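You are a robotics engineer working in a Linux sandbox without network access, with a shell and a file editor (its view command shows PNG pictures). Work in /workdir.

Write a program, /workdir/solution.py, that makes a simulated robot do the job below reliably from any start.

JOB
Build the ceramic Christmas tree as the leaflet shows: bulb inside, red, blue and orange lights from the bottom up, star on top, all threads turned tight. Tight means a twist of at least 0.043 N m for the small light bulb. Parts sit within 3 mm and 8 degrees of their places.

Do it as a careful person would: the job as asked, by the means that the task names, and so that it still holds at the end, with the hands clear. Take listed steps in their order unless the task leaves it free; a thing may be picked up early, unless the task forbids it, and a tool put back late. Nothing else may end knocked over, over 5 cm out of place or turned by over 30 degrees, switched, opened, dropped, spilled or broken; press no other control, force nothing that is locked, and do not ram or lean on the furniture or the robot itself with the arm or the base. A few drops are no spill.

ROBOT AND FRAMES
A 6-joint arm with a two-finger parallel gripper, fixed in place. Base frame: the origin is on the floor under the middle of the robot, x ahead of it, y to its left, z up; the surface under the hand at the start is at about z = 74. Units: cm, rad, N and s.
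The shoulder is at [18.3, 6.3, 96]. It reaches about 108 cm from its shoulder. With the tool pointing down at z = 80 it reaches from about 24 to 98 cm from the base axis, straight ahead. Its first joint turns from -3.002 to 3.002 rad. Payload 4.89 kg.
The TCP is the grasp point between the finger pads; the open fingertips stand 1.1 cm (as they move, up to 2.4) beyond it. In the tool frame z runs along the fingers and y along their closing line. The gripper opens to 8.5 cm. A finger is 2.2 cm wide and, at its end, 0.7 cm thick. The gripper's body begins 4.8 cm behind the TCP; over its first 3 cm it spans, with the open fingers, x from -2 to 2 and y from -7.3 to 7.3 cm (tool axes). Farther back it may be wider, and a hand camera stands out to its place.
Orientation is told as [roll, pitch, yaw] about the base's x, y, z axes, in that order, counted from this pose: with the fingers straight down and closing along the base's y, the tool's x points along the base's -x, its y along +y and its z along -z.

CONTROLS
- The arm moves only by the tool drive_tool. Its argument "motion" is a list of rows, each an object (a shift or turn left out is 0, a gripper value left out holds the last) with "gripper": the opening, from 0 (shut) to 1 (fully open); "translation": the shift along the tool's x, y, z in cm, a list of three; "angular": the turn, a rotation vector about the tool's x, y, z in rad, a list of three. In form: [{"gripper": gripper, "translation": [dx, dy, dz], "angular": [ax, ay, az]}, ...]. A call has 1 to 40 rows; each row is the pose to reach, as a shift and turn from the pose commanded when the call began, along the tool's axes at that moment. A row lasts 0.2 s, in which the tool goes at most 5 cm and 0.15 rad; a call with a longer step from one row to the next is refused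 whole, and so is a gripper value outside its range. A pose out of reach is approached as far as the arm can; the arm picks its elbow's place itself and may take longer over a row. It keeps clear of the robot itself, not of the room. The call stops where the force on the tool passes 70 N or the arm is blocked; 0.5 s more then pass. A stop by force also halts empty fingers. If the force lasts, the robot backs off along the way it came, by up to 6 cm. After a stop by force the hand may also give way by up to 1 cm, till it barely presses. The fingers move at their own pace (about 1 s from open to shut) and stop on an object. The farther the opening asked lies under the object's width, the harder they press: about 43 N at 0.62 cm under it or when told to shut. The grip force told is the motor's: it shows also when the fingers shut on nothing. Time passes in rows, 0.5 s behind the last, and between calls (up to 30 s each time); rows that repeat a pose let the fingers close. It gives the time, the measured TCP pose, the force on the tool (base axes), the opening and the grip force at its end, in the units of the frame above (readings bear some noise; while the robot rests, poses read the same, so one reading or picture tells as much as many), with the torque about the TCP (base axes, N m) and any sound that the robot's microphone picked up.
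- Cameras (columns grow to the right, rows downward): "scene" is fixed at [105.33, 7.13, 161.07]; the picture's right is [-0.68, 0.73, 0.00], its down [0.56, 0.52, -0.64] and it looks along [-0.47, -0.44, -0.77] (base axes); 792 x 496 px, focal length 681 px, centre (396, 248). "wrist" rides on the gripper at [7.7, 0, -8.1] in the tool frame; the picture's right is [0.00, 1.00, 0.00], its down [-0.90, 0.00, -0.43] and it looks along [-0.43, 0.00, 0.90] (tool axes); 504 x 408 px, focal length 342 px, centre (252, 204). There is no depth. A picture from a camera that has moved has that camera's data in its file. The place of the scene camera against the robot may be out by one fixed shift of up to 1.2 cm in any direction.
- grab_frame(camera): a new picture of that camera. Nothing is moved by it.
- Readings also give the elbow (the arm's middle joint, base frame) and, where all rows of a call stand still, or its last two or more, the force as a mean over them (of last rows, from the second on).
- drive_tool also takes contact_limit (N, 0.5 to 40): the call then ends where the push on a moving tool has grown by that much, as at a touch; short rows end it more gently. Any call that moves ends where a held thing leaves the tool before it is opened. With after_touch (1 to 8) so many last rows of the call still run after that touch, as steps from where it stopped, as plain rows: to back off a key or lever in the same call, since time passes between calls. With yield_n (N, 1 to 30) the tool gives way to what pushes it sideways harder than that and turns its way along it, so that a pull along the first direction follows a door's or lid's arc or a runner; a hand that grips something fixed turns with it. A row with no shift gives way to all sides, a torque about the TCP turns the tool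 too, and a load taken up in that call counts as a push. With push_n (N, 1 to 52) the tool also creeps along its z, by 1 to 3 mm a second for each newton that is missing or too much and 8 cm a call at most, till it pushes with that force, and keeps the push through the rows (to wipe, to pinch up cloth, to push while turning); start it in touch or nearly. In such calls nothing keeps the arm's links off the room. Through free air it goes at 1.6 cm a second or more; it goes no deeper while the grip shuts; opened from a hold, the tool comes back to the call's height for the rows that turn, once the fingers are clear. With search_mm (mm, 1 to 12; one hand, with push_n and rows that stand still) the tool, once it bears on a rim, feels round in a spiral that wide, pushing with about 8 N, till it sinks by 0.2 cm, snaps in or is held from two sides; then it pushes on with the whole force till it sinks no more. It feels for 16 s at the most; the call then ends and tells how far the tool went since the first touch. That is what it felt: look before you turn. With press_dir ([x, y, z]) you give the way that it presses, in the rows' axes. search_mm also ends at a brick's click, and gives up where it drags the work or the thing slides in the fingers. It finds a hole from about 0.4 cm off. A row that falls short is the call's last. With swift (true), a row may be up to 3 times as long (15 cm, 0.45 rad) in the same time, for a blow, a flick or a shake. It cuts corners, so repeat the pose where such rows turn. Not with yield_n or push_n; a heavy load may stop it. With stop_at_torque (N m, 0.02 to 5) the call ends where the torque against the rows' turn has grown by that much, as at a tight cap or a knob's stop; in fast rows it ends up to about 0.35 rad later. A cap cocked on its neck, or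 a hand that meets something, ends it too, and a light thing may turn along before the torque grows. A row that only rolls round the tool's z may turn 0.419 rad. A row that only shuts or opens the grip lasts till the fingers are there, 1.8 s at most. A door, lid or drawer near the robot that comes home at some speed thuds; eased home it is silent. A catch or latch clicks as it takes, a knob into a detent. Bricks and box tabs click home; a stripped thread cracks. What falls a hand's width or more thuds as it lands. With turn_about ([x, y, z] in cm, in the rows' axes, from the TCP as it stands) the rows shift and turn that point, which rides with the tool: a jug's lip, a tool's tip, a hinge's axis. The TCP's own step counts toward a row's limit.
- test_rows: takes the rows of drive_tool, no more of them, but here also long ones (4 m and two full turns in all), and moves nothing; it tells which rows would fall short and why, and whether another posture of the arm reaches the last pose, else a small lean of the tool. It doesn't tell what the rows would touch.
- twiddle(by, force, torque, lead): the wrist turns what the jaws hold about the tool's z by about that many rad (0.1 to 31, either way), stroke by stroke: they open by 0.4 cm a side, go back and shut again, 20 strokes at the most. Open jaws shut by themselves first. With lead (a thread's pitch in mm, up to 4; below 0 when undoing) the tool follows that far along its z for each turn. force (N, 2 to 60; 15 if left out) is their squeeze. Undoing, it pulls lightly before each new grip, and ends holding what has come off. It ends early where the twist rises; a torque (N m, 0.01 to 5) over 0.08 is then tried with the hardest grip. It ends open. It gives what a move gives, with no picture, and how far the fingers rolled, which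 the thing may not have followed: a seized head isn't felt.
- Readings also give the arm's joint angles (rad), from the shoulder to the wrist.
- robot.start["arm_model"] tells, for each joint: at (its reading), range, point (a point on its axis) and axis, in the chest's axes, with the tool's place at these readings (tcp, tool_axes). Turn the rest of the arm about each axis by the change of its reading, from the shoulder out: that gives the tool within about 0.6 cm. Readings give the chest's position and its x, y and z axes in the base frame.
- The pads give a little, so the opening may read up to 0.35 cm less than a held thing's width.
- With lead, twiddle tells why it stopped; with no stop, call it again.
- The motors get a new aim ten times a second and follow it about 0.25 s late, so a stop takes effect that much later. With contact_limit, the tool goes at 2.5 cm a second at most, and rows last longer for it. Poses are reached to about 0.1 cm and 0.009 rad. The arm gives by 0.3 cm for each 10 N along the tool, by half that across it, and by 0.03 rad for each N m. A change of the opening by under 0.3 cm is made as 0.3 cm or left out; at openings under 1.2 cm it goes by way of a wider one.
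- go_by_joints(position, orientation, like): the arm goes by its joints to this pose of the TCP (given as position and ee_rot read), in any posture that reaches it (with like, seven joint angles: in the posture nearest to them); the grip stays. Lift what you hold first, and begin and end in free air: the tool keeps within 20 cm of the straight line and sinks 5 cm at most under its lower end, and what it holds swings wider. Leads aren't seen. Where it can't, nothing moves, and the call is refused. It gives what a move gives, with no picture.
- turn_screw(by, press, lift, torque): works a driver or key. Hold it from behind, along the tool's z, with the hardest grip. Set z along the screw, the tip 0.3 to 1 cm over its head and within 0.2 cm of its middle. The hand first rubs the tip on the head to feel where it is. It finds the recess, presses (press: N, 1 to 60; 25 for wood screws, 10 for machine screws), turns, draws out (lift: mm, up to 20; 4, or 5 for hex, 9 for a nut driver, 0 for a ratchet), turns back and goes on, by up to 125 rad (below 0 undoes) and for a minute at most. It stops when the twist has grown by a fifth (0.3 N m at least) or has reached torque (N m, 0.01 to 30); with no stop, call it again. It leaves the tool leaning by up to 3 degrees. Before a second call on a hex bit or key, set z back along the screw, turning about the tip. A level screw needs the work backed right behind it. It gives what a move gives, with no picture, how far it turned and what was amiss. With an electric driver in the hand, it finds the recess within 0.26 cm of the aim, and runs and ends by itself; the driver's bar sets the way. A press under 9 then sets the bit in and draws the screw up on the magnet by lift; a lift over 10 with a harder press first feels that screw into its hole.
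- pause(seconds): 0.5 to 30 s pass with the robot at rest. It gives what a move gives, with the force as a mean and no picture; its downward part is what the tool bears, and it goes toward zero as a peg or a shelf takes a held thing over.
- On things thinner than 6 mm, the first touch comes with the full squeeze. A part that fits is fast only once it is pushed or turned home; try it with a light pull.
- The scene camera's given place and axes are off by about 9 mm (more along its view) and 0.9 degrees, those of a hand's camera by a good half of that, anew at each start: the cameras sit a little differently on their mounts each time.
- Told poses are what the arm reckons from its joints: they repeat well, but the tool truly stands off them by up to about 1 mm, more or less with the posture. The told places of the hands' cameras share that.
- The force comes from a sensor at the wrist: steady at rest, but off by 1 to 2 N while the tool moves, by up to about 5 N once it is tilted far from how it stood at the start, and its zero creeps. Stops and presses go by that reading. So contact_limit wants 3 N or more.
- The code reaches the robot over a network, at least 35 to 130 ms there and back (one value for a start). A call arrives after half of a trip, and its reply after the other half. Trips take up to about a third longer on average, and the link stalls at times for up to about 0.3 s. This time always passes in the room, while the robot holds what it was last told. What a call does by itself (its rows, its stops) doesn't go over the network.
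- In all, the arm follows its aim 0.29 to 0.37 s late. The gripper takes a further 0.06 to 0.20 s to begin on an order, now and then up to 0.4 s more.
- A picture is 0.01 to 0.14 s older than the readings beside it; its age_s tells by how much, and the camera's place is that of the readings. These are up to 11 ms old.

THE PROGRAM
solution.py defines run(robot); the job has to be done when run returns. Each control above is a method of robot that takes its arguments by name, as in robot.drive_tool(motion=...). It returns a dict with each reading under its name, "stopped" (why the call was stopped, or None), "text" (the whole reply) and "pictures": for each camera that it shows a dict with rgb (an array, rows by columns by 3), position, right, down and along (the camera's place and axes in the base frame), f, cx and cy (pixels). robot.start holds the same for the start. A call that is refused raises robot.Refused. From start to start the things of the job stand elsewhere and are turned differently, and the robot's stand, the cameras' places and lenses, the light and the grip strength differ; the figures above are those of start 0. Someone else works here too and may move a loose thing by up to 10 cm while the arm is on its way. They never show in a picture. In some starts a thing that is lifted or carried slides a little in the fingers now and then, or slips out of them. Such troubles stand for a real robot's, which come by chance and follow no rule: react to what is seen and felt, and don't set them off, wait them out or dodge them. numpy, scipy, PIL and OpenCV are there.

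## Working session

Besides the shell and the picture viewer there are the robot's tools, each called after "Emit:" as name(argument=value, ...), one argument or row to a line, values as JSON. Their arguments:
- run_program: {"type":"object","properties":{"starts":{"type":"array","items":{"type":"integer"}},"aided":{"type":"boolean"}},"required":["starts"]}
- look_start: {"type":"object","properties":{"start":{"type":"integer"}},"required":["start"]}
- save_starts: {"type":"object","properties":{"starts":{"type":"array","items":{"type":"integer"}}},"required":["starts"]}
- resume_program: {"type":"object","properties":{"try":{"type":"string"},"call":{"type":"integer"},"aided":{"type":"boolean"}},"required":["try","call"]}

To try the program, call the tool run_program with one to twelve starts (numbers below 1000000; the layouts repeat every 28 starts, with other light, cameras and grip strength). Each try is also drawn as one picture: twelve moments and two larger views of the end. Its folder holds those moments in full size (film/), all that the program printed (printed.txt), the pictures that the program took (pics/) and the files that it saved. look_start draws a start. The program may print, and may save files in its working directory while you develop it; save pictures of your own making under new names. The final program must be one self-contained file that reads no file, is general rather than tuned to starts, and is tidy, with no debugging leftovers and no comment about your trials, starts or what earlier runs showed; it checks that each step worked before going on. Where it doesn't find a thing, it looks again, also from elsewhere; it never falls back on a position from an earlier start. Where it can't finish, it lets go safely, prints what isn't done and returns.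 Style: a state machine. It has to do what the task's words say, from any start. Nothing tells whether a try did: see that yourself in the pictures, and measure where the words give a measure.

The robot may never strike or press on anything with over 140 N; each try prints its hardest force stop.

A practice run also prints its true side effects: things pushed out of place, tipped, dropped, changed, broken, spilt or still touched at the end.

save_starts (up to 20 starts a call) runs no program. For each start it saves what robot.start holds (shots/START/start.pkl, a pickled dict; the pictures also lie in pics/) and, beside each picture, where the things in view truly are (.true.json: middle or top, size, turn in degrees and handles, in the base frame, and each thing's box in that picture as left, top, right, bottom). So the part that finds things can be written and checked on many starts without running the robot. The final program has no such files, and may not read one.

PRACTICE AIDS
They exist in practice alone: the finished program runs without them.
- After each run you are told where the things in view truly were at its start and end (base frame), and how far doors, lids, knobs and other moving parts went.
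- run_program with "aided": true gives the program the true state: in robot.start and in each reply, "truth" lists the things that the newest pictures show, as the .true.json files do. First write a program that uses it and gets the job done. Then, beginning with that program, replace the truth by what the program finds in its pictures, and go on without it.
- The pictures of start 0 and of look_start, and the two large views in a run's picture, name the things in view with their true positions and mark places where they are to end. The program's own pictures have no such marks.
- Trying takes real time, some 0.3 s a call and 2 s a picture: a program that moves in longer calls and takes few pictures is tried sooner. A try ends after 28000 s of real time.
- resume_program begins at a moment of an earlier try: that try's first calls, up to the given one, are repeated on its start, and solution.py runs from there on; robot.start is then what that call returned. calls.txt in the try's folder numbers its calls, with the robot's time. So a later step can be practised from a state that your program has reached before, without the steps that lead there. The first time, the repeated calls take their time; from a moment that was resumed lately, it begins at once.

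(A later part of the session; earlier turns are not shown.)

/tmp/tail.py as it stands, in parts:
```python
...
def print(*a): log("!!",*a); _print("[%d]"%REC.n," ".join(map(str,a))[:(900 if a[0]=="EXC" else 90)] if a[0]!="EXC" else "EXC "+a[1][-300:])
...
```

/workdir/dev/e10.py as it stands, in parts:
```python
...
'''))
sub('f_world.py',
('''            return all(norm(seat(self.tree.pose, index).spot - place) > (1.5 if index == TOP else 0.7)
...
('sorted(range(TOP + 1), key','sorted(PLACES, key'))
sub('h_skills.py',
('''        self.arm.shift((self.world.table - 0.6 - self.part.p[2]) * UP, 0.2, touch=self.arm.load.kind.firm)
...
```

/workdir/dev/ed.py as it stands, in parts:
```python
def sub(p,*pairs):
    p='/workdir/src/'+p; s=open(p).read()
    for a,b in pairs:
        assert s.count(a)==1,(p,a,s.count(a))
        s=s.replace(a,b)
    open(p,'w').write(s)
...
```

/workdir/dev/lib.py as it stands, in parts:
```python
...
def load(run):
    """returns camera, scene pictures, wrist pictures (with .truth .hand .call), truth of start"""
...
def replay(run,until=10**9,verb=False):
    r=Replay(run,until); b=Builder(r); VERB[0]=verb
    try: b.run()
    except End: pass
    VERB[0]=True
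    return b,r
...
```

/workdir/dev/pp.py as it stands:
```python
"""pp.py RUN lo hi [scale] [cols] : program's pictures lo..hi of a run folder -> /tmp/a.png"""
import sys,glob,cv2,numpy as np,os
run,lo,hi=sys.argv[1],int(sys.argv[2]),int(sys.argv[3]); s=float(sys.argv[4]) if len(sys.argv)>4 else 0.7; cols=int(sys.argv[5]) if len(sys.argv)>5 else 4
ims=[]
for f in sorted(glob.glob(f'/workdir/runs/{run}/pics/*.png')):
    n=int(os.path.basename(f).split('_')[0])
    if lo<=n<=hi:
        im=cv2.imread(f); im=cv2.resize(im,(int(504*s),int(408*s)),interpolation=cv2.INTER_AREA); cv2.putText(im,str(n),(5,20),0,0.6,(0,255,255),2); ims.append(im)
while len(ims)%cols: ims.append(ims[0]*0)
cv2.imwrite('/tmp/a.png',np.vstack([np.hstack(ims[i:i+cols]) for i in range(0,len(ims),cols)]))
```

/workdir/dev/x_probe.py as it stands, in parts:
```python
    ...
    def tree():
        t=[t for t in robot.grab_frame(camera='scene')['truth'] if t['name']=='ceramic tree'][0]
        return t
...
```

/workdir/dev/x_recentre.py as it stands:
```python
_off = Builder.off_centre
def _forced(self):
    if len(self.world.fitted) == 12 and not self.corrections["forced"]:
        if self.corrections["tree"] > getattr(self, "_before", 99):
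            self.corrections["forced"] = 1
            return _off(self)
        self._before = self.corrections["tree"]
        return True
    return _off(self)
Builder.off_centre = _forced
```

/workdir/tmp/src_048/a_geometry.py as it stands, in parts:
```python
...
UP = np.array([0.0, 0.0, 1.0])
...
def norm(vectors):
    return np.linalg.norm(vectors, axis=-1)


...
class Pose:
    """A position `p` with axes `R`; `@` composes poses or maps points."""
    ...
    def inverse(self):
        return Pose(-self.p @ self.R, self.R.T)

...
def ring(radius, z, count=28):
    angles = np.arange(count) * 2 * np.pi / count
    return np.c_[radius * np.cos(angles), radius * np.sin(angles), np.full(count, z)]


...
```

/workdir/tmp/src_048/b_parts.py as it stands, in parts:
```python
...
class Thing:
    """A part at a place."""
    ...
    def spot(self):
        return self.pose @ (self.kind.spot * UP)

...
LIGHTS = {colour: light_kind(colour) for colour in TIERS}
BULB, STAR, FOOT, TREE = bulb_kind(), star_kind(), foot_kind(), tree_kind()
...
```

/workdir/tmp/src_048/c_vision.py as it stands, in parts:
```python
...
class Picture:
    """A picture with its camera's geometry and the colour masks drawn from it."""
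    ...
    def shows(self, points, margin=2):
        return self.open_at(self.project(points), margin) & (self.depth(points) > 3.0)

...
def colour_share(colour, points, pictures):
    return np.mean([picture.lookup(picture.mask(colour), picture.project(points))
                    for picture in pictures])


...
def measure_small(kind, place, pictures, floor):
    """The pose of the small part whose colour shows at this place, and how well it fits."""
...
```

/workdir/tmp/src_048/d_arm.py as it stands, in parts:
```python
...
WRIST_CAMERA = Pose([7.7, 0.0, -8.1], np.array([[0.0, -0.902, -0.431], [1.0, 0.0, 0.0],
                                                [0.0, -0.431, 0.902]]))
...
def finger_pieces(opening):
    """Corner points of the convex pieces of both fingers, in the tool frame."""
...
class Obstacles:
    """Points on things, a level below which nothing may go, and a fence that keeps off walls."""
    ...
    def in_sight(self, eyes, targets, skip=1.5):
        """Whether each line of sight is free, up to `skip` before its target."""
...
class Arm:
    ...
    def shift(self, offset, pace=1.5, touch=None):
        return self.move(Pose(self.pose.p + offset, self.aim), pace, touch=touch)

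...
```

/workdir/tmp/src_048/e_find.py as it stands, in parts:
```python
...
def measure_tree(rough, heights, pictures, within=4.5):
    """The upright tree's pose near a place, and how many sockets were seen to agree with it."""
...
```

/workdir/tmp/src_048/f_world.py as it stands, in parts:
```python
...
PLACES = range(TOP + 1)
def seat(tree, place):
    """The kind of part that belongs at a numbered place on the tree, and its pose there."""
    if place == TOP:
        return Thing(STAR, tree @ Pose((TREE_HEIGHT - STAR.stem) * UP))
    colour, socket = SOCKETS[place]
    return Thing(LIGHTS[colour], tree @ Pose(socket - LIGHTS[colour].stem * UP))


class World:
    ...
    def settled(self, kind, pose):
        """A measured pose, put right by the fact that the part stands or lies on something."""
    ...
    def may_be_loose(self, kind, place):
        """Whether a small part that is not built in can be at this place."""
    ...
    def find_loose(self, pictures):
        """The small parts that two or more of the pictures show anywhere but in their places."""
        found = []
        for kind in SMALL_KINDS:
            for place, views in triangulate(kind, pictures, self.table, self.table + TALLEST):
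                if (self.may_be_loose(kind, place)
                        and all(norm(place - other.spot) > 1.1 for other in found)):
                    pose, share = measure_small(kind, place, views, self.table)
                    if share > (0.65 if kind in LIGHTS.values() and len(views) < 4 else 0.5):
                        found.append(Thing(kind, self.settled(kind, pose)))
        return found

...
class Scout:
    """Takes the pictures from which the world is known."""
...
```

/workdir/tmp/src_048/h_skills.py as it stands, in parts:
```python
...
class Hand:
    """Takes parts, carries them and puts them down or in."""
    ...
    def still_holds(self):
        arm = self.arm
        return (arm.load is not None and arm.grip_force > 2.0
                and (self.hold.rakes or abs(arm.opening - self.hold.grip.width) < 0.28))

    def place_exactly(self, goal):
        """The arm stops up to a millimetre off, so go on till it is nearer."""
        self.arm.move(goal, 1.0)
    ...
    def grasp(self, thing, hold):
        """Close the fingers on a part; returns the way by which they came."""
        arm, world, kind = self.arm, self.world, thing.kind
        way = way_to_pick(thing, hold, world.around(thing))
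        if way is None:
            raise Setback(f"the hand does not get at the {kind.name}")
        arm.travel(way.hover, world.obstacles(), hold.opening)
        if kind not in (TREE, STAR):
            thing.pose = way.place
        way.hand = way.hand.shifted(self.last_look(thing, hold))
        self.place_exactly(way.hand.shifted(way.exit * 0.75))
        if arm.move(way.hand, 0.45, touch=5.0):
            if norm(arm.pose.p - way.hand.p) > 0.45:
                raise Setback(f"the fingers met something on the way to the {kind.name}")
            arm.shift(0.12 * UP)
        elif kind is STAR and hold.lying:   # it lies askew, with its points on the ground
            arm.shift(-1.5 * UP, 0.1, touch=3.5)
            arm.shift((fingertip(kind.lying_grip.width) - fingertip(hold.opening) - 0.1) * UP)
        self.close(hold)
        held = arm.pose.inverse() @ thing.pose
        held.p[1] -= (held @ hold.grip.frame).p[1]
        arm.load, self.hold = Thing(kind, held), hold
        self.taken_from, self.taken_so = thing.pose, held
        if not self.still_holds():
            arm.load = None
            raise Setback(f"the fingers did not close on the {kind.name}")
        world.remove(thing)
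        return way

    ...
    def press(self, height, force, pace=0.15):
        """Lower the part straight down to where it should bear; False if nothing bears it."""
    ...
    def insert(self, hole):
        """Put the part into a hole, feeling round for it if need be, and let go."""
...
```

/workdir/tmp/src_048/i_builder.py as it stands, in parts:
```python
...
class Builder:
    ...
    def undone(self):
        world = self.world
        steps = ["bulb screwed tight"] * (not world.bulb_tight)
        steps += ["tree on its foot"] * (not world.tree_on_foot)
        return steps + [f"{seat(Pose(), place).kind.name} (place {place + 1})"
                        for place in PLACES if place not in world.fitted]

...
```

View /tmp/b.png

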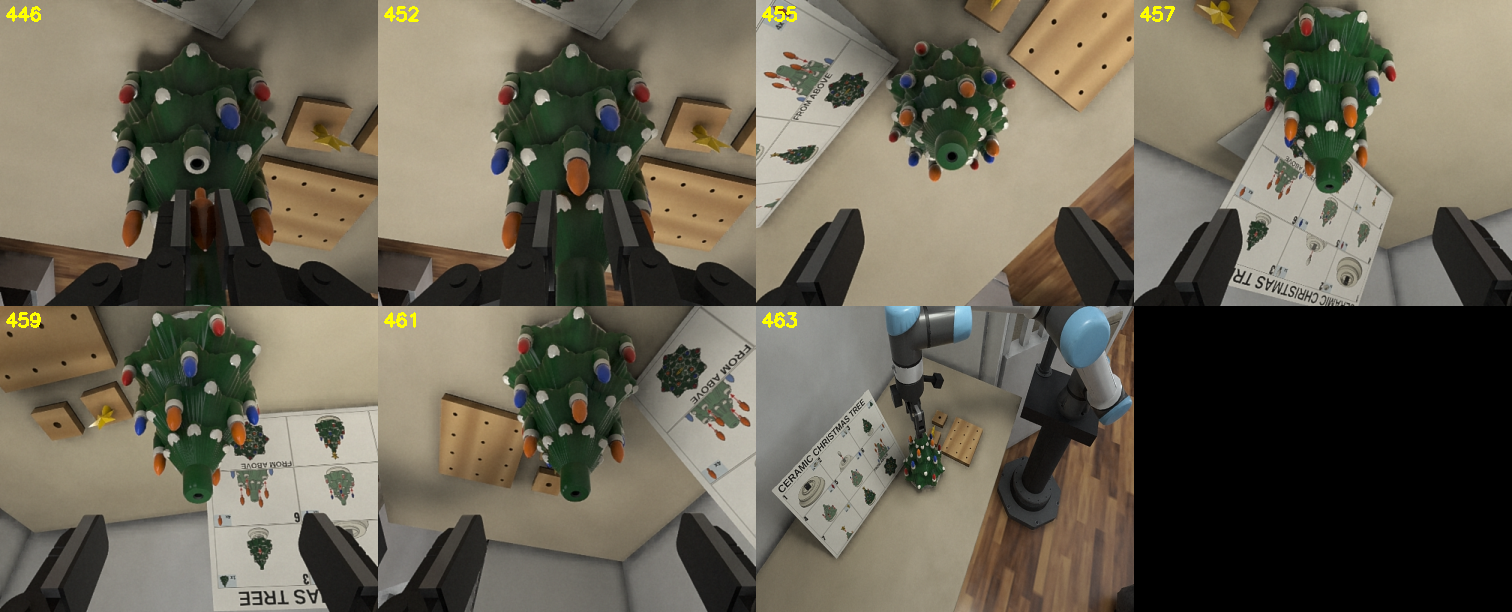

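View /tmp/a.png

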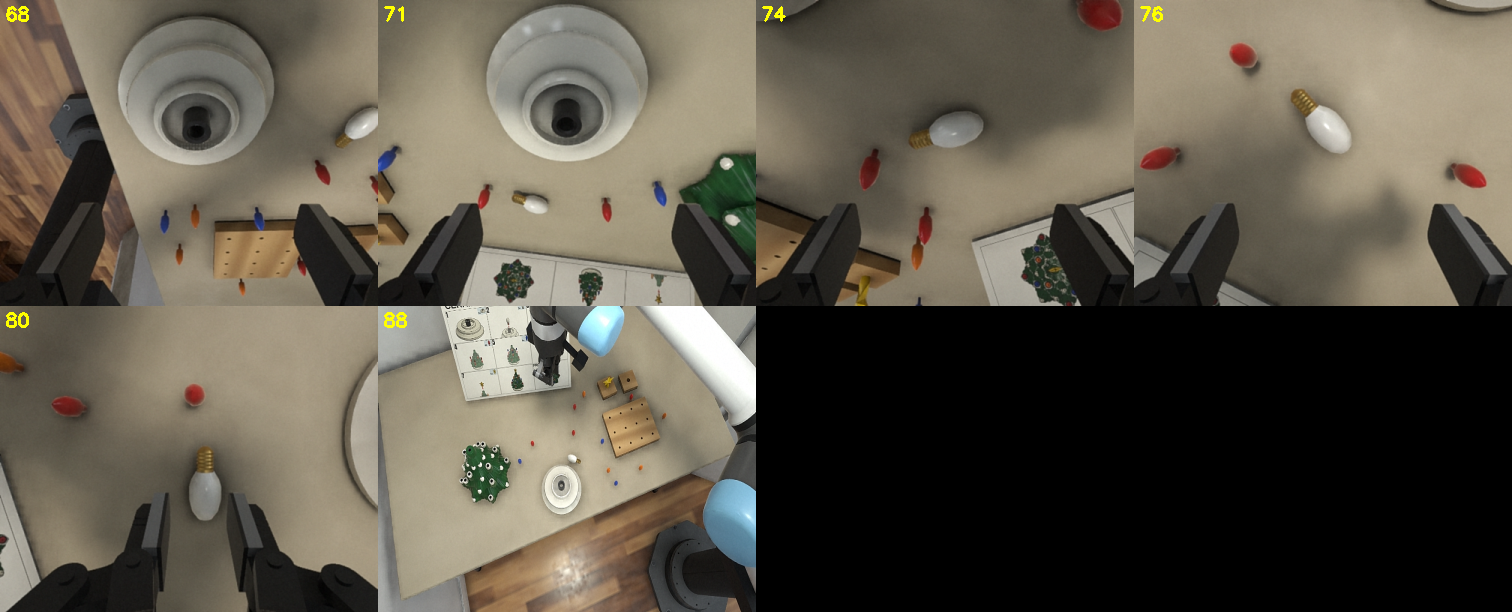

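```bash
cd /workdir; python dev/build.py /workdir/dev/rec.py; grep -n "def shows_colour" -A22 src/e_find.py
```

```text
2651 lines
166:def shows_colour(part, pictures):
167-    """Whether most of the pictures have the part's colour at its middle."""
168-    colour = "brass" if part.kind is STAR else part.kind.colour     # edge on, the star is pale
169-    return colour_share(colour, part.spot + ring(0.2, 0.0, 6), pictures) > 0.4
170-
171-
172-def socket_is_empty(foot, pictures):
173-    """Whether the pictures look into the dark mouth of the foot's socket."""
174-    return colour_share("dark", foot @ ring(0.55, SOCKET_HEIGHT + 0.3, 12), pictures) > 0.4
175-
176-
177-def find_hole(picture, hole):
178-    """Where the picture shows the mouth of a hole."""
179-    mouth = hole.mouth
180-    if hole.colour and colour_share(hole.colour, mouth + ring(0.9, -0.3, 12), [picture]) < 0.6:
181-        raise Setback("the hole is not where it was")
182-    if hole.radius is None:
183-        return mouth
184-    pixels = dot_sightings([picture], [mouth], mouth, 2 * hole.radius)[0][1]
185-    places = [place for place in picture.on_plane(pixels, mouth[2]) if apart(place, mouth) < 0.7]
186-    return min(places, key=lambda place: apart(place, mouth), default=mouth)
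187-
188-
```

Emit:
run_program(
  starts=[301],
  aided=true,
)

```text
start 301: the program ran to its end; ended at 1142 s after 521 calls; force stops 0; side effects: none; picture: runs/049_start301/film.png
truly, at the start (base frame, cm): ceramic tree foot middle [60.8, -53.6, 76.8], turned -82.0 degrees; ceramic tree middle [90.5, -48.9, 83.9], turned -175.0 degrees; red peg light middle [40.4, -28.7, 75.9], turned -6.0 degrees; red peg light middle [37.8, -32.1, 75.9], turned 46.0 degrees; red peg light middle [54.9, -34.2, 75.9], turned 63.0 degrees; red peg light middle [33.5, -27.4, 75.9], turned -56.0 degrees; blue peg light middle [71.4, -29.9, 75.9], turned -6.0 degrees; blue peg light middle [62.6, -42.3, 75.9], turned -34.0 degrees; blue peg light middle [48.6, -76.3, 75.9], turned 115.0 degrees; blue peg light middle [72.3, -40.6, 75.9], turned -8.0 degrees; orange peg light middle [22.8, -47.0, 75.9], turned -102.0 degrees; orange peg light middle [54.6, -41.6, 75.9], turned -175.0 degrees; orange peg light middle [75.8, -51.1, 75.9], turned 116.0 degrees; orange peg light middle [61.2, -36.3, 75.9], turned 21.0 degrees; tree star middle [46.2, -56.8, 78.1], turned -175.0 degrees; small light bulb middle [48.8, -30.7, 75.1], turned 148.0 degrees
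truly, at the end (base frame, cm): ceramic tree foot middle [64.3, -50.5, 76.8], turned -78.0 degrees; ceramic tree middle [64.3, -50.5, 87.5], turned 150.0 degrees; red peg light middle [68.5, -43.3, 81.9], turned -70.0 degrees; red peg light middle [57.2, -46.3, 81.9], turned 83.0 degrees; red peg light middle [60.2, -57.7, 81.9], turned 168.0 degrees; red peg light middle [71.6, -54.6, 81.9], turned -159.0 degrees; blue peg light middle [58.1, -49.6, 86.9], turned 11.0 degrees; blue peg light middle [63.5, -56.7, 86.9], turned 69.0 degrees; blue peg light middle [70.6, -51.2, 86.9], turned -4.0 degrees; blue peg light middle [65.1, -44.3, 86.9], turned -16.0 degrees; orange peg light middle [60.1, -51.6, 91.5], turned 60.0 degrees; orange peg light middle [68.6, -49.3, 91.5], turned 76.0 degrees; orange peg light middle [63.2, -46.3, 91.5], turned 178.0 degrees; orange peg light middle [65.5, -54.8, 91.5], turned -169.0 degrees; tree star middle [64.3, -50.5, 99.6], turned 151.0 degrees; tree leaflet middle [79.7, -75.8, 87.3], turned 172.0 degrees
[87] insert_bulb: the hole is not where it was
[521] The tree is built.
cpu 71 calls 521
```

```bash
cd /workdir/dev; cat ../runs/048_start301/pics/455_wrist.json; grep -n "class Picture" -A40 ../src/c_vision.py; grep -n "def colour_share" -A14 ../src/e_find.py; ls ../runs/048_start301/pics | grep png | awk -F_ '$1>463' | tr '\n' ' '
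```

```text
{"position": [54.83, -57.92, 115.53], "right": [-0.589, 0.8082, -0.0035], "down": [0.7489, 0.5475, 0.3734], "along": [0.3038, 0.2173, -0.9277], "f": 342.5, "cx": 252.0, "cy": 204.0, "age_s": 0.048}51:class Picture:
52-    """A picture with its camera's geometry and the colour masks drawn from it."""
53-
54-    def __init__(self, data, camera, fingers=()):
55-        self.rgb, self.camera = data["rgb"], camera
56-        self.told = Pose(data["position"], np.c_[data["right"], data["down"], data["along"]])
57-        self.focal = data["f"]
58-        self.centre = np.array([data["cx"], data["cy"]]) - 0.5
59-        self.size = np.array(self.rgb.shape[1::-1])
60-        hidden = np.zeros(self.rgb.shape[:2], np.uint8)
61-        for corners in fingers:
62-            paint_hull(hidden, self.project(corners))
63-        self.hidden = hidden > 0
64-        self.forget()
65-
66-    def forget(self):
67-        self._masks, self._contrasts = None, {}
68-
69-    @property
70-    def pose(self):
71-        return self.told @ self.camera.mount
72-
73-    def depth(self, points):
74-        return (self.pose.inverse() @ points)[..., 2]
75-
76-    def project(self, points):
77-        local = self.pose.inverse() @ points
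78-        return local[..., :2] / np.maximum(local[..., 2:], 0.5) * self.focal + self.centre
79-
80-    def rays(self, pixels):
81-        flat = (np.asarray(pixels, float) - self.centre) / self.focal
82-        return unit(np.concatenate([flat, np.ones_like(flat[..., :1])], -1) @ self.pose.R.T)
83-
84-    def on_plane(self, pixels, z):
85-        rays, eye = self.rays(pixels), self.pose.p
86-        return eye + rays * ((z - eye[2]) / np.minimum(rays[..., 2:], -1e-3))
87-
88-    def lookup(self, image, pixels):
89-        index = np.clip(np.round(pixels), 0, self.size - 1).astype(int)
90-        return image[index[..., 1], index[..., 0]]
91-
465_wrist.png 467_wrist.png 470_wrist.png 473_wrist.png 475_wrist.png 477_wrist.png 479_wrist.png 481_wrist.png 483_wrist.png 486_wrist.png 488_wrist.png 490_wrist.png 493_wrist.png 495_wrist.png 497_wrist.png 499_wrist.png 501_wrist.png 503_wrist.png 505_wrist.png 507_wrist.png 510_wrist.png 512_wrist.png 514_wrist.png 517_wrist.png 530_wrist.png 532_wrist.png 534_wrist.png 537_wrist.png 541_wrist.png 558_wrist.png 560_wrist.png 563_wrist.png 565_wrist.png 567_wrist.png 569_wrist.png 572_wrist.png 574_wrist.png 576_wrist.png 578_wrist.png 582_wrist.png 589_wrist.png 594_wrist.png 597_wrist.png 599_wrist.png 601_wrist.png 605_wrist.png 607_wrist.png 609_wrist.png 612_wrist.png 619_wrist.png 621_wrist.png 626_wrist.png 629_wrist.png 631_wrist.png 633_wrist.png 636_wrist.png 638_wrist.png 640_wrist.png 644_wrist.png 651_wrist.png 658_wrist.png 661_wrist.png 663_wrist.png 665_wrist.png 668_wrist.png 670_wrist.png 672_wrist.png 
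```

```bash
cd /workdir/dev; grep -n "def colour_share" -A14 ../src/*.py; python pp.py 048_start301 499 578 0.55 6
```

```text
../src/c_vision.py:271:def colour_share(colour, points, pictures):
../src/c_vision.py-272-    return np.mean([picture.lookup(picture.mask(colour), picture.project(points))
../src/c_vision.py-273-                    for picture in pictures])
../src/c_vision.py-274-
../src/c_vision.py-275-
../src/c_vision.py-276-def shows_colours(outline, pose, pictures):
../src/c_vision.py-277-    """Whether each colour of a shape is seen in the middle of its pieces."""
../src/c_vision.py-278-    for colour in {colour for _, colour in outline}:
../src/c_vision.py-279-        inner = np.array([corners.mean(0) for corners, other in outline if other == colour])
../src/c_vision.py-280-        if colour_share(colour, (pose @ inner)[:, None] + ring(0.12, 0.0, 5), pictures) < 0.3:
../src/c_vision.py-281-            return False
../src/c_vision.py-282-    return True
../src/c_vision.py-283-
../src/c_vision.py-284-
../src/c_vision.py-285-def crossing(eyes, rays):
```

View /tmp/a.png

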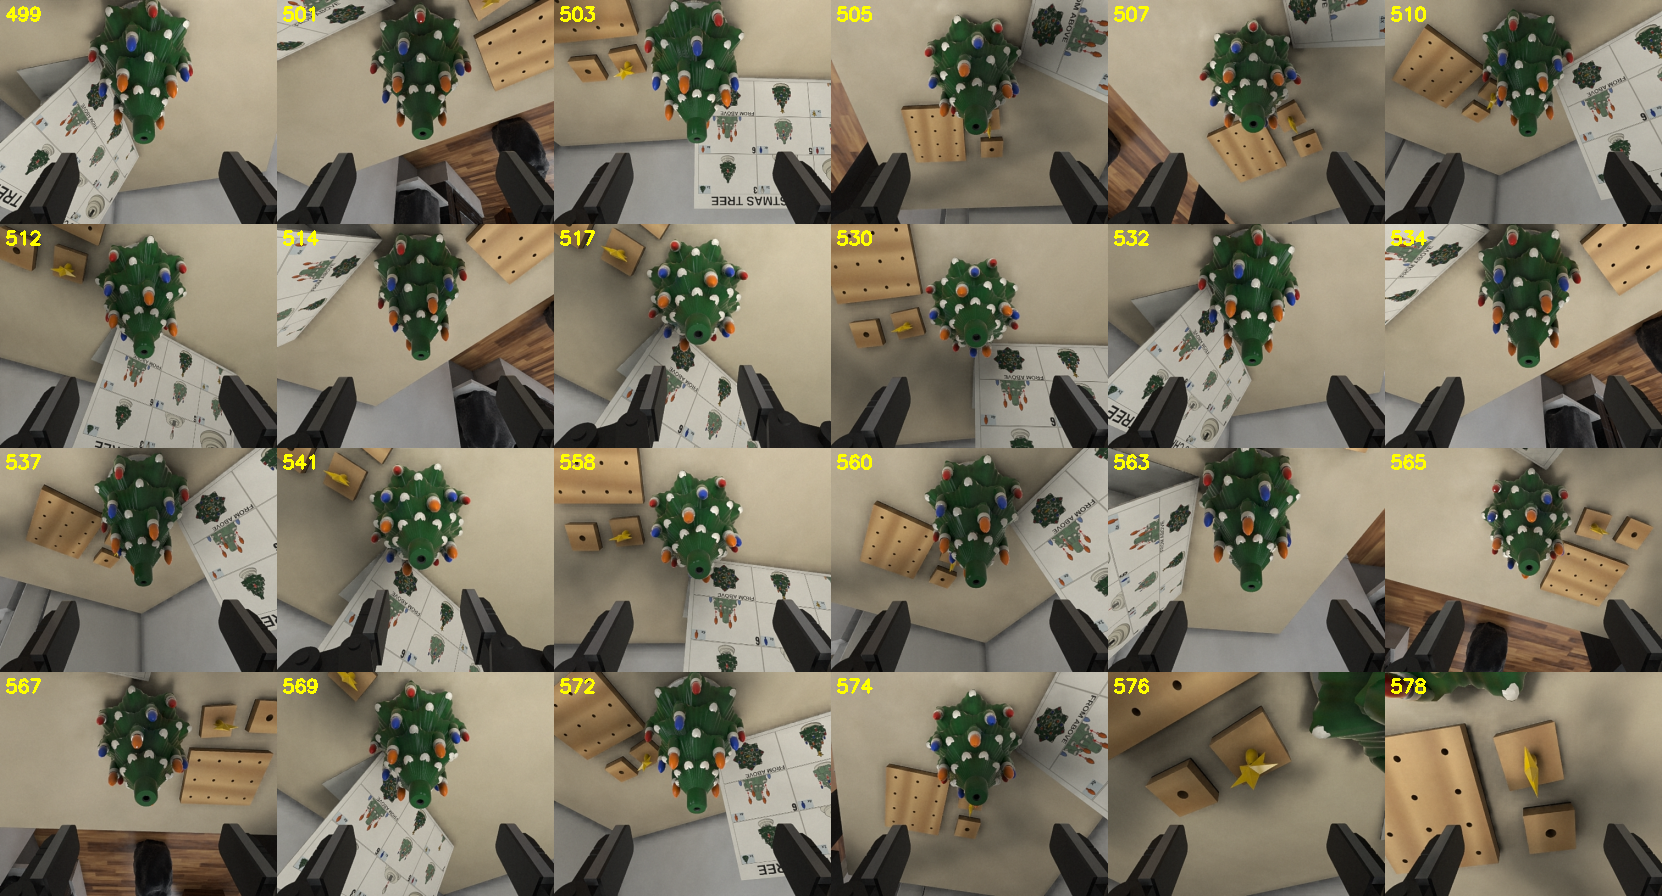

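```bash
cd /workdir/dev; cat > /tmp/q.py <<'EOF'
import sys; sys.path.insert(0,'/workdir/dev')
from lib import *
b,r=replay('049_start301',70)
cam=b.arm.camera; w=b.world
def pic(run,n):
    d=json.load(open(f'/workdir/runs/{run}/pics/{n:03d}_wrist.json')); d['rgb']=cv2.imread(f'/workdir/runs/{run}/pics/{n:03d}_wrist.png')[:,:,::-1].copy()
    told=Pose(d['position'],np.c_[d['right'],d['down'],d['along']]); hand=told@WRIST_CAMERA.inverse()
    return Picture(d,cam,[hand@p for p in finger_pieces(8.5)])
for ns in ([455,457,459,461],[499,501,503,505],[507,510,512,514],[530,532,534,537],[558,560,563,565],[567,569,572,574]):
    P=[pic('048_start301',n) for n in ns]
    pose,count=measure_tree(np.array([60.9,-53.7,77.55]),[77.55],P,1.5); print(ns,pose.p,pose.yaw,count)
    w.tree=Thing(TREE,pose); w.fitted=set(range(12)); w.loose=[]
    parts=[seat(pose,p) for p in PLACES]
    for place,part in enumerate(parts[:12]):
        others=[w.tree]+[parts[o] for o in w.fitted-{place}]
        screen=Obstacles(np.vstack([t.surface for t in others]),w.table,None)
        v=[(n,p) for n,p in zip(ns,P) if p.shows(part.spot,20) and screen.in_sight(p.pose.p,part.spot,0.7)[0]]
        sh=[(n,round(float(colour_share(part.kind.colour,part.spot+ring(0.2,0,6),[p])),2)) for n,p in v]
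        if not sh or min(s for _,s in sh)<0.8: print('  ',place,part.kind.name,sh)
EOF
python /tmp/q.py
```

```text
[455, 457, 459, 461] [ 60.99 -53.65  77.62] 1.0541191412774584 35
[499, 501, 503, 505] [ 60.98 -53.65  77.65] 1.055306113041708 37
[507, 510, 512, 514] [ 60.99 -53.66  77.66] 1.053671114823551 37
[530, 532, 534, 537] [ 60.98 -53.66  77.68] 1.0526180353150698 43
[558, 560, 563, 565] [ 60.96 -53.62  77.68] 1.0506088526738424 37
[567, 569, 572, 574] [ 60.96 -53.63  77.71] 1.0521821585107571 39
```

```bash
cd /workdir/dev; cat >> /tmp/q.py <<'EOF'
print('---')
import os
ns=sorted(int(os.path.basename(f)[:3]) for f in glob.glob('/workdir/runs/048_start301/pics/*wrist.png'))
w.bulb_tight=True
for a,b_ in zip(ns,ns[1:]):
    if 190<a<446 and b_-a<=3:
        P=[pic('048_start301',n) for n in (a,b_)]
        for t in w.find_loose(P):
            if t.spot[2]>79.5: print(a,b_,t.kind.name,t.spot,'tilt %.2f'%t.pose.tilt,min(norm(seat(w.tree.pose,i).spot-t.spot) for i in PLACES))
EOF
python /tmp/q.py | sed -n '/---/,$p'
```

```text
---
384 386 red light [ 53.79 -49.21  82.15] tilt 0.06 0.3866817729584228
```

```bash
cd /workdir/dev; cat > /tmp/q2.py <<'EOF'
import sys; sys.path.insert(0,'/workdir/dev')
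import lib
from lib import *
exec(open('/workdir/dev/x_recentre.py').read())
ll=Hand.last_look
def spy(self,thing,hold):
    s=ll(self,thing,hold)
    if thing.kind is TREE: print('last_look',s,'lean',hold.lean,'tree',thing.pose.p,'foot',self.world.foot.pose.p,'hand x',self.arm.pose.R[:,0])
    return s
Hand.last_look=spy
lg=Hand.let_go
def spy2(self,exit):
    t=lg(self,exit)
    if t.kind is TREE: print('let go',t.pose.p)
    return t
Hand.let_go=spy2
it=Scout.inspect_tree
def spy3(self):
    it(self); print('inspect',self.arm.robot.n,self.world.tree.pose.p,self.world.foot.pose.p)
Scout.inspect_tree=spy3
np.set_printoptions(precision=3)
b,r=replay('046_start205')
EOF
SRC=/workdir/tmp/src_047 python /tmp/q2.py
```

```text
inspect 106 [101.375 -45.848  74.007] [ 73.645 -35.072  73.972]
last_look [-0.088  0.086 -0.011] lean 0.95 tree [101.287 -45.762  73.995] foot [ 73.645 -35.072  73.972] hand x [-0.487  0.317 -0.814]
place_tree: the arm stopped: stopped in row 8: the held thing left the tool; the commanded pose is now the measured one
inspect 171 [ 98.192 -43.973  73.981] [ 73.654 -35.095  73.979]
last_look [-0.075  0.018 -0.003] lean 0.8 tree [ 98.117 -43.955  73.978] foot [ 73.654 -35.095  73.979] hand x [-0.647  0.259 -0.717]
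let go [ 73.715 -35.125  77.554]
inspect 197 [ 73.695 -35.128  77.543] [ 73.654 -35.095  73.979]
last_look [-0.033  0.005 -0.003] lean 0.0 tree [ 73.662 -35.124  77.54 ] foot [ 73.654 -35.095  73.979] hand x [-0.797  0.604 -0.002]
let go [ 73.746 -35.143  77.56 ]
inspect 490 [ 73.741 -35.195  77.629] [ 73.654 -35.095  73.979]
inspect 498 [ 73.707 -35.184  77.66 ] [ 73.654 -35.095  73.979]
inspect 532 [ 73.719 -35.197  77.604] [ 73.654 -35.095  73.979]
The tree is built.
```

```bash
cd /workdir/dev; python - <<'EOF'
from ed import *
sub('f_world.py',
("""                if (self.may_be_loose(kind, place)
                        and all(norm(place - other.spot) > 1.1 for other in found)):
                    pose, share = measure_small(kind, place, views, self.table)
                    if share > (0.65 if kind in LIGHTS.values() and len(views) < 4 else 0.5):
                        found.append(Thing(kind, self.settled(kind, pose)))
""","""                if (not self.may_be_loose(kind, place)
                        or any(norm(place - other.spot) < 1.1 for other in found)):
                    continue
                pose, share = measure_small(kind, place, views, self.table)
                thing = Thing(kind, self.settled(kind, pose))
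                enough = 0.65 if kind in LIGHTS.values() and len(views) < 4 else 0.5
                if share > enough and self.may_be_loose(kind, thing.spot):
                    found.append(thing)
"""))
sub('h_skills.py',
("""        arm = self.arm
        self.grasp(thing, hold)
        arm.shift(0.6 * UP, 0.3)
        self.place_exactly(Pose(arm.pose.p + (goal - self.part.p) * [1.0, 1.0, 0.0], arm.aim))
        self.press(goal[2], thing.kind.firm)
""","""        arm, offset = self.arm, goal - thing.pose.p
        self.grasp(thing, hold)
        arm.shift(0.6 * UP, 0.3)
        offset = (offset + self.taken_from.p - self.part.p) * [1.0, 1.0, 0.0]
        self.place_exactly(Pose(arm.pose.p + offset, arm.aim))
        self.press(goal[2], thing.kind.firm)
"""))
EOF
cd ..; python dev/build.py /workdir/dev/rec.py; cat dev/rec.py
```

```text
2655 lines
import pickle as _pk, time as _tm, traceback as _tb
class Recorder:
    def __init__(s,robot):
        s.r=robot; s.start=robot.start; s.Refused=robot.Refused; s.log=[('start',{},s.slim(robot.start))]; s.n=0
    def slim(s,rep):
        rep=dict(rep)
        if rep.get('pictures'):
            rep['pictures']={k:{**v,'rgb':cv2.imencode('.png',np.ascontiguousarray(v['rgb']))[1]} for k,v in rep['pictures'].items()}
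        return rep
    def __getattr__(s,name):
        def call(**kw):
            rep=getattr(s.r,name)(**kw); s.n+=1; s.log.append((name,kw,s.slim(rep))); return rep
        return call
    def save(s): _pk.dump(s.log,open('log.pkl','wb'))
_LOG=[]
def log(*a): _LOG.append('[%d] '%REC.n+' '.join(str(x) for x in a))
_print=print
def print(*a): log("!!",*a); _print("[%d]"%REC.n," ".join(map(str,a))[:(900 if a[0]=="EXC" else 90)] if a[0]!="EXC" else "EXC "+a[1][-300:])
_run=run
def run(robot):
    global REC
    np.set_printoptions(precision=2,suppress=True,linewidth=170)
    REC=Recorder(robot); t=_tm.process_time()
    try: _run(REC)
    except Exception: print('EXC',_tb.format_exc())
    finally: REC.save(); open('log.txt','w').write('\n'.join(_LOG)+'\n'); _print('cpu %.0f calls %d'%(_tm.process_time()-t,REC.n))
```

Emit:
run_program(
  starts=[313],
)

```text
start 313: the program ran to its end; ended at 562 s after 242 calls; force stops 0; side effects: none; picture: runs/050_start313/film.png
truly, at the start (base frame, cm): ceramic tree foot middle [64.3, -49.1, 76.8], turned 3.0 degrees; ceramic tree middle [87.4, -49.0, 83.9], turned -167.0 degrees; red peg light middle [23.7, -52.6, 75.9], turned -164.0 degrees; red peg light middle [43.9, -52.4, 75.9], turned 133.0 degrees; red peg light middle [53.5, -59.8, 75.9], turned -41.0 degrees; red peg light middle [59.6, -30.0, 75.9], turned -24.0 degrees; blue peg light middle [63.9, -35.9, 75.9], turned -179.0 degrees; blue peg light middle [63.6, -32.3, 75.9], turned -78.0 degrees; blue peg light middle [53.1, -55.9, 75.9], turned -158.0 degrees; blue peg light middle [53.3, -51.3, 75.9], turned -82.0 degrees; orange peg light middle [28.4, -44.6, 75.9], turned 24.0 degrees; orange peg light middle [69.2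, -33.7, 75.9], turned 160.0 degrees; orange peg light middle [27.6, -51.1, 75.9], turned -128.0 degrees; orange peg light middle [29.0, -32.0, 75.9], turned -76.0 degrees; tree star middle [45.1, -58.5, 78.1], turned 166.0 degrees; small light bulb middle [37.4, -30.8, 75.1], turned -118.0 degrees
truly, at the end (base frame, cm): ceramic tree foot middle [64.3, -49.1, 76.8], turned 3.0 degrees; ceramic tree middle [87.4, -49.0, 83.9], turned -167.0 degrees; red peg light middle [23.7, -52.6, 75.9], turned -164.0 degrees; red peg light middle [43.9, -52.4, 75.9], turned 133.0 degrees; red peg light middle [53.5, -59.8, 75.9], turned -41.0 degrees; red peg light middle [59.6, -30.0, 75.9], turned -24.0 degrees; blue peg light middle [63.9, -35.9, 75.9], turned -179.0 degrees; blue peg light middle [63.6, -32.3, 75.9], turned -78.0 degrees; blue peg light middle [53.1, -55.9, 75.9], turned -158.0 degrees; blue peg light middle [53.3, -51.3, 75.9], turned -82.0 degrees; orange peg light middle [28.4, -44.6, 75.9], turned 24.0 degrees; orange peg light middle [69.2, -33.7, 75.9], turned 160.0 degrees; orange peg light middle [27.6, -51.1, 75.9], turned -128.0 degrees; orange peg light middle [29.0, -32.0, 75.9], turned -76.0 degrees; tree star middle [45.1, -58.5, 78.1], turned 166.0 degrees; small light bulb middle [37.4, -30.8, 75.1], turned -118.0 degrees
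[46] survey: matmul: Input operand 0 does not have enough dimensions (has 0, gufunc core with s
[81] survey: matmul: Input operand 0 does not have enough dimensions (has 0, gufunc core with s
[116] survey: matmul: Input operand 0 does not have enough dimensions (has 0, gufunc core with s
[144] survey: matmul: Input operand 0 does not have enough dimensions (has 0, gufunc core with s
[179] survey: matmul: Input operand 0 does not have enough dimensions (has 0, gufunc core with s
[214] survey: matmul: Input operand 0 does not have enough dimensions (has 0, gufunc core with s
[242] survey: matmul: Input operand 0 does not have enough dimensions (has 0, gufunc core with s
[242] Not done: bulb screwed tight, tree on its foot, red light (place 1), red light (place 2), 
cpu 77 calls 242
```

```bash
cd /workdir/dev; grep -n "def measure_small" -A32 ../src/e_find.py
```

```text
(no output)
```

```bash
cd /workdir/dev; grep -n "def measure_small" -A32 ../src/*.py | cut -d- -f2- | cut -c1-130
```

```text
../src/c_vision.py:338:def measure_small(kind, place, pictures, floor):
339-    """The pose of the small part whose colour shows at this place, and how well it fits."""
340-    pictures = sorted(pictures, key=lambda picture: picture.depth(place))[:3]
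341-    guesses = [Pose(place - kind.spot * R[:, 2], R) for R in resting_axes(kind)]
342-    guesses = [guess for guess in guesses if (guess @ kind.surface)[:, 2].min() > floor - 0.9]
343-    guesses.sort(key=lambda guess: -overlap(kind.outline, guess, pictures))
344-    reach = np.clip(0.5 * pictures[0].focal / pictures[0].depth(place), 3.0, 8.0)
345-    slack = (0.5, 0.5, 0.5, 0.4, 0.4, 0.4 if kind is STAR else 1e-3)
346-    fits = [fit_shape(kind.outline, guess, pictures, slack, reach, Pose(place, guess.R))
347-            for guess in guesses[:4]]
348-    fits = [fit for fit in fits if shows_colours(kind.outline, fit[0], pictures)]
349-    return max(fits, key=lambda fit: fit[1], default=(None, 0.0))
350-
351-
352-def match_pattern(pattern, poses, sightings, tolerance):
353-    """Score each pose by how many pattern points have a sighting on them.
354-
355-    A sighting is (picture, pixels, indices of the pattern points that the pixels may be).
356-    """
357-    points = np.array([pose @ pattern for pose in poses])
358-    scores = np.zeros(len(poses))
359-    for picture, pixels, indices in sightings:
360-        if len(pixels):
361-            gaps = cKDTree(pixels).query(picture.project(points[:, indices]))[0]
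362-            gaps *= picture.depth(points[:, indices]) / picture.focal
363-            scores += np.clip(1 - (gaps / tolerance) ** 2, 0.0, None).sum(1)
364-    return scores
365-
366-
367-def pair_up(points, sightings, tolerance):
368-    """The (picture, pattern indices, pixels) of the sightings that lie on these points."""
369-    pairs = []
370-    for picture, pixels, indices in sightings:
```

```bash
cd /workdir/dev; python - <<'EOF'
from ed import *
sub('f_world.py',
("""                thing = Thing(kind, self.settled(kind, pose))
                enough = 0.65 if kind in LIGHTS.values() and len(views) < 4 else 0.5
                if share > enough and self.may_be_loose(kind, thing.spot):
                    found.append(thing)
""","""                if (share > (0.65 if kind in LIGHTS.values() and len(views) < 4 else 0.5)
                        and self.may_be_loose(kind, Thing(kind, pose).spot)):
                    found.append(Thing(kind, self.settled(kind, pose)))
"""))
EOF
python - <<'EOF'
from lib import *
b,r=replay('049_start301'); print(r.n,len(r.log),b.undone())
EOF
cd ..; python dev/build.py /workdir/dev/rec.py
```

```text
insert_bulb: the hole is not where it was
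The tree is built.
521 522 []
2654 lines
```

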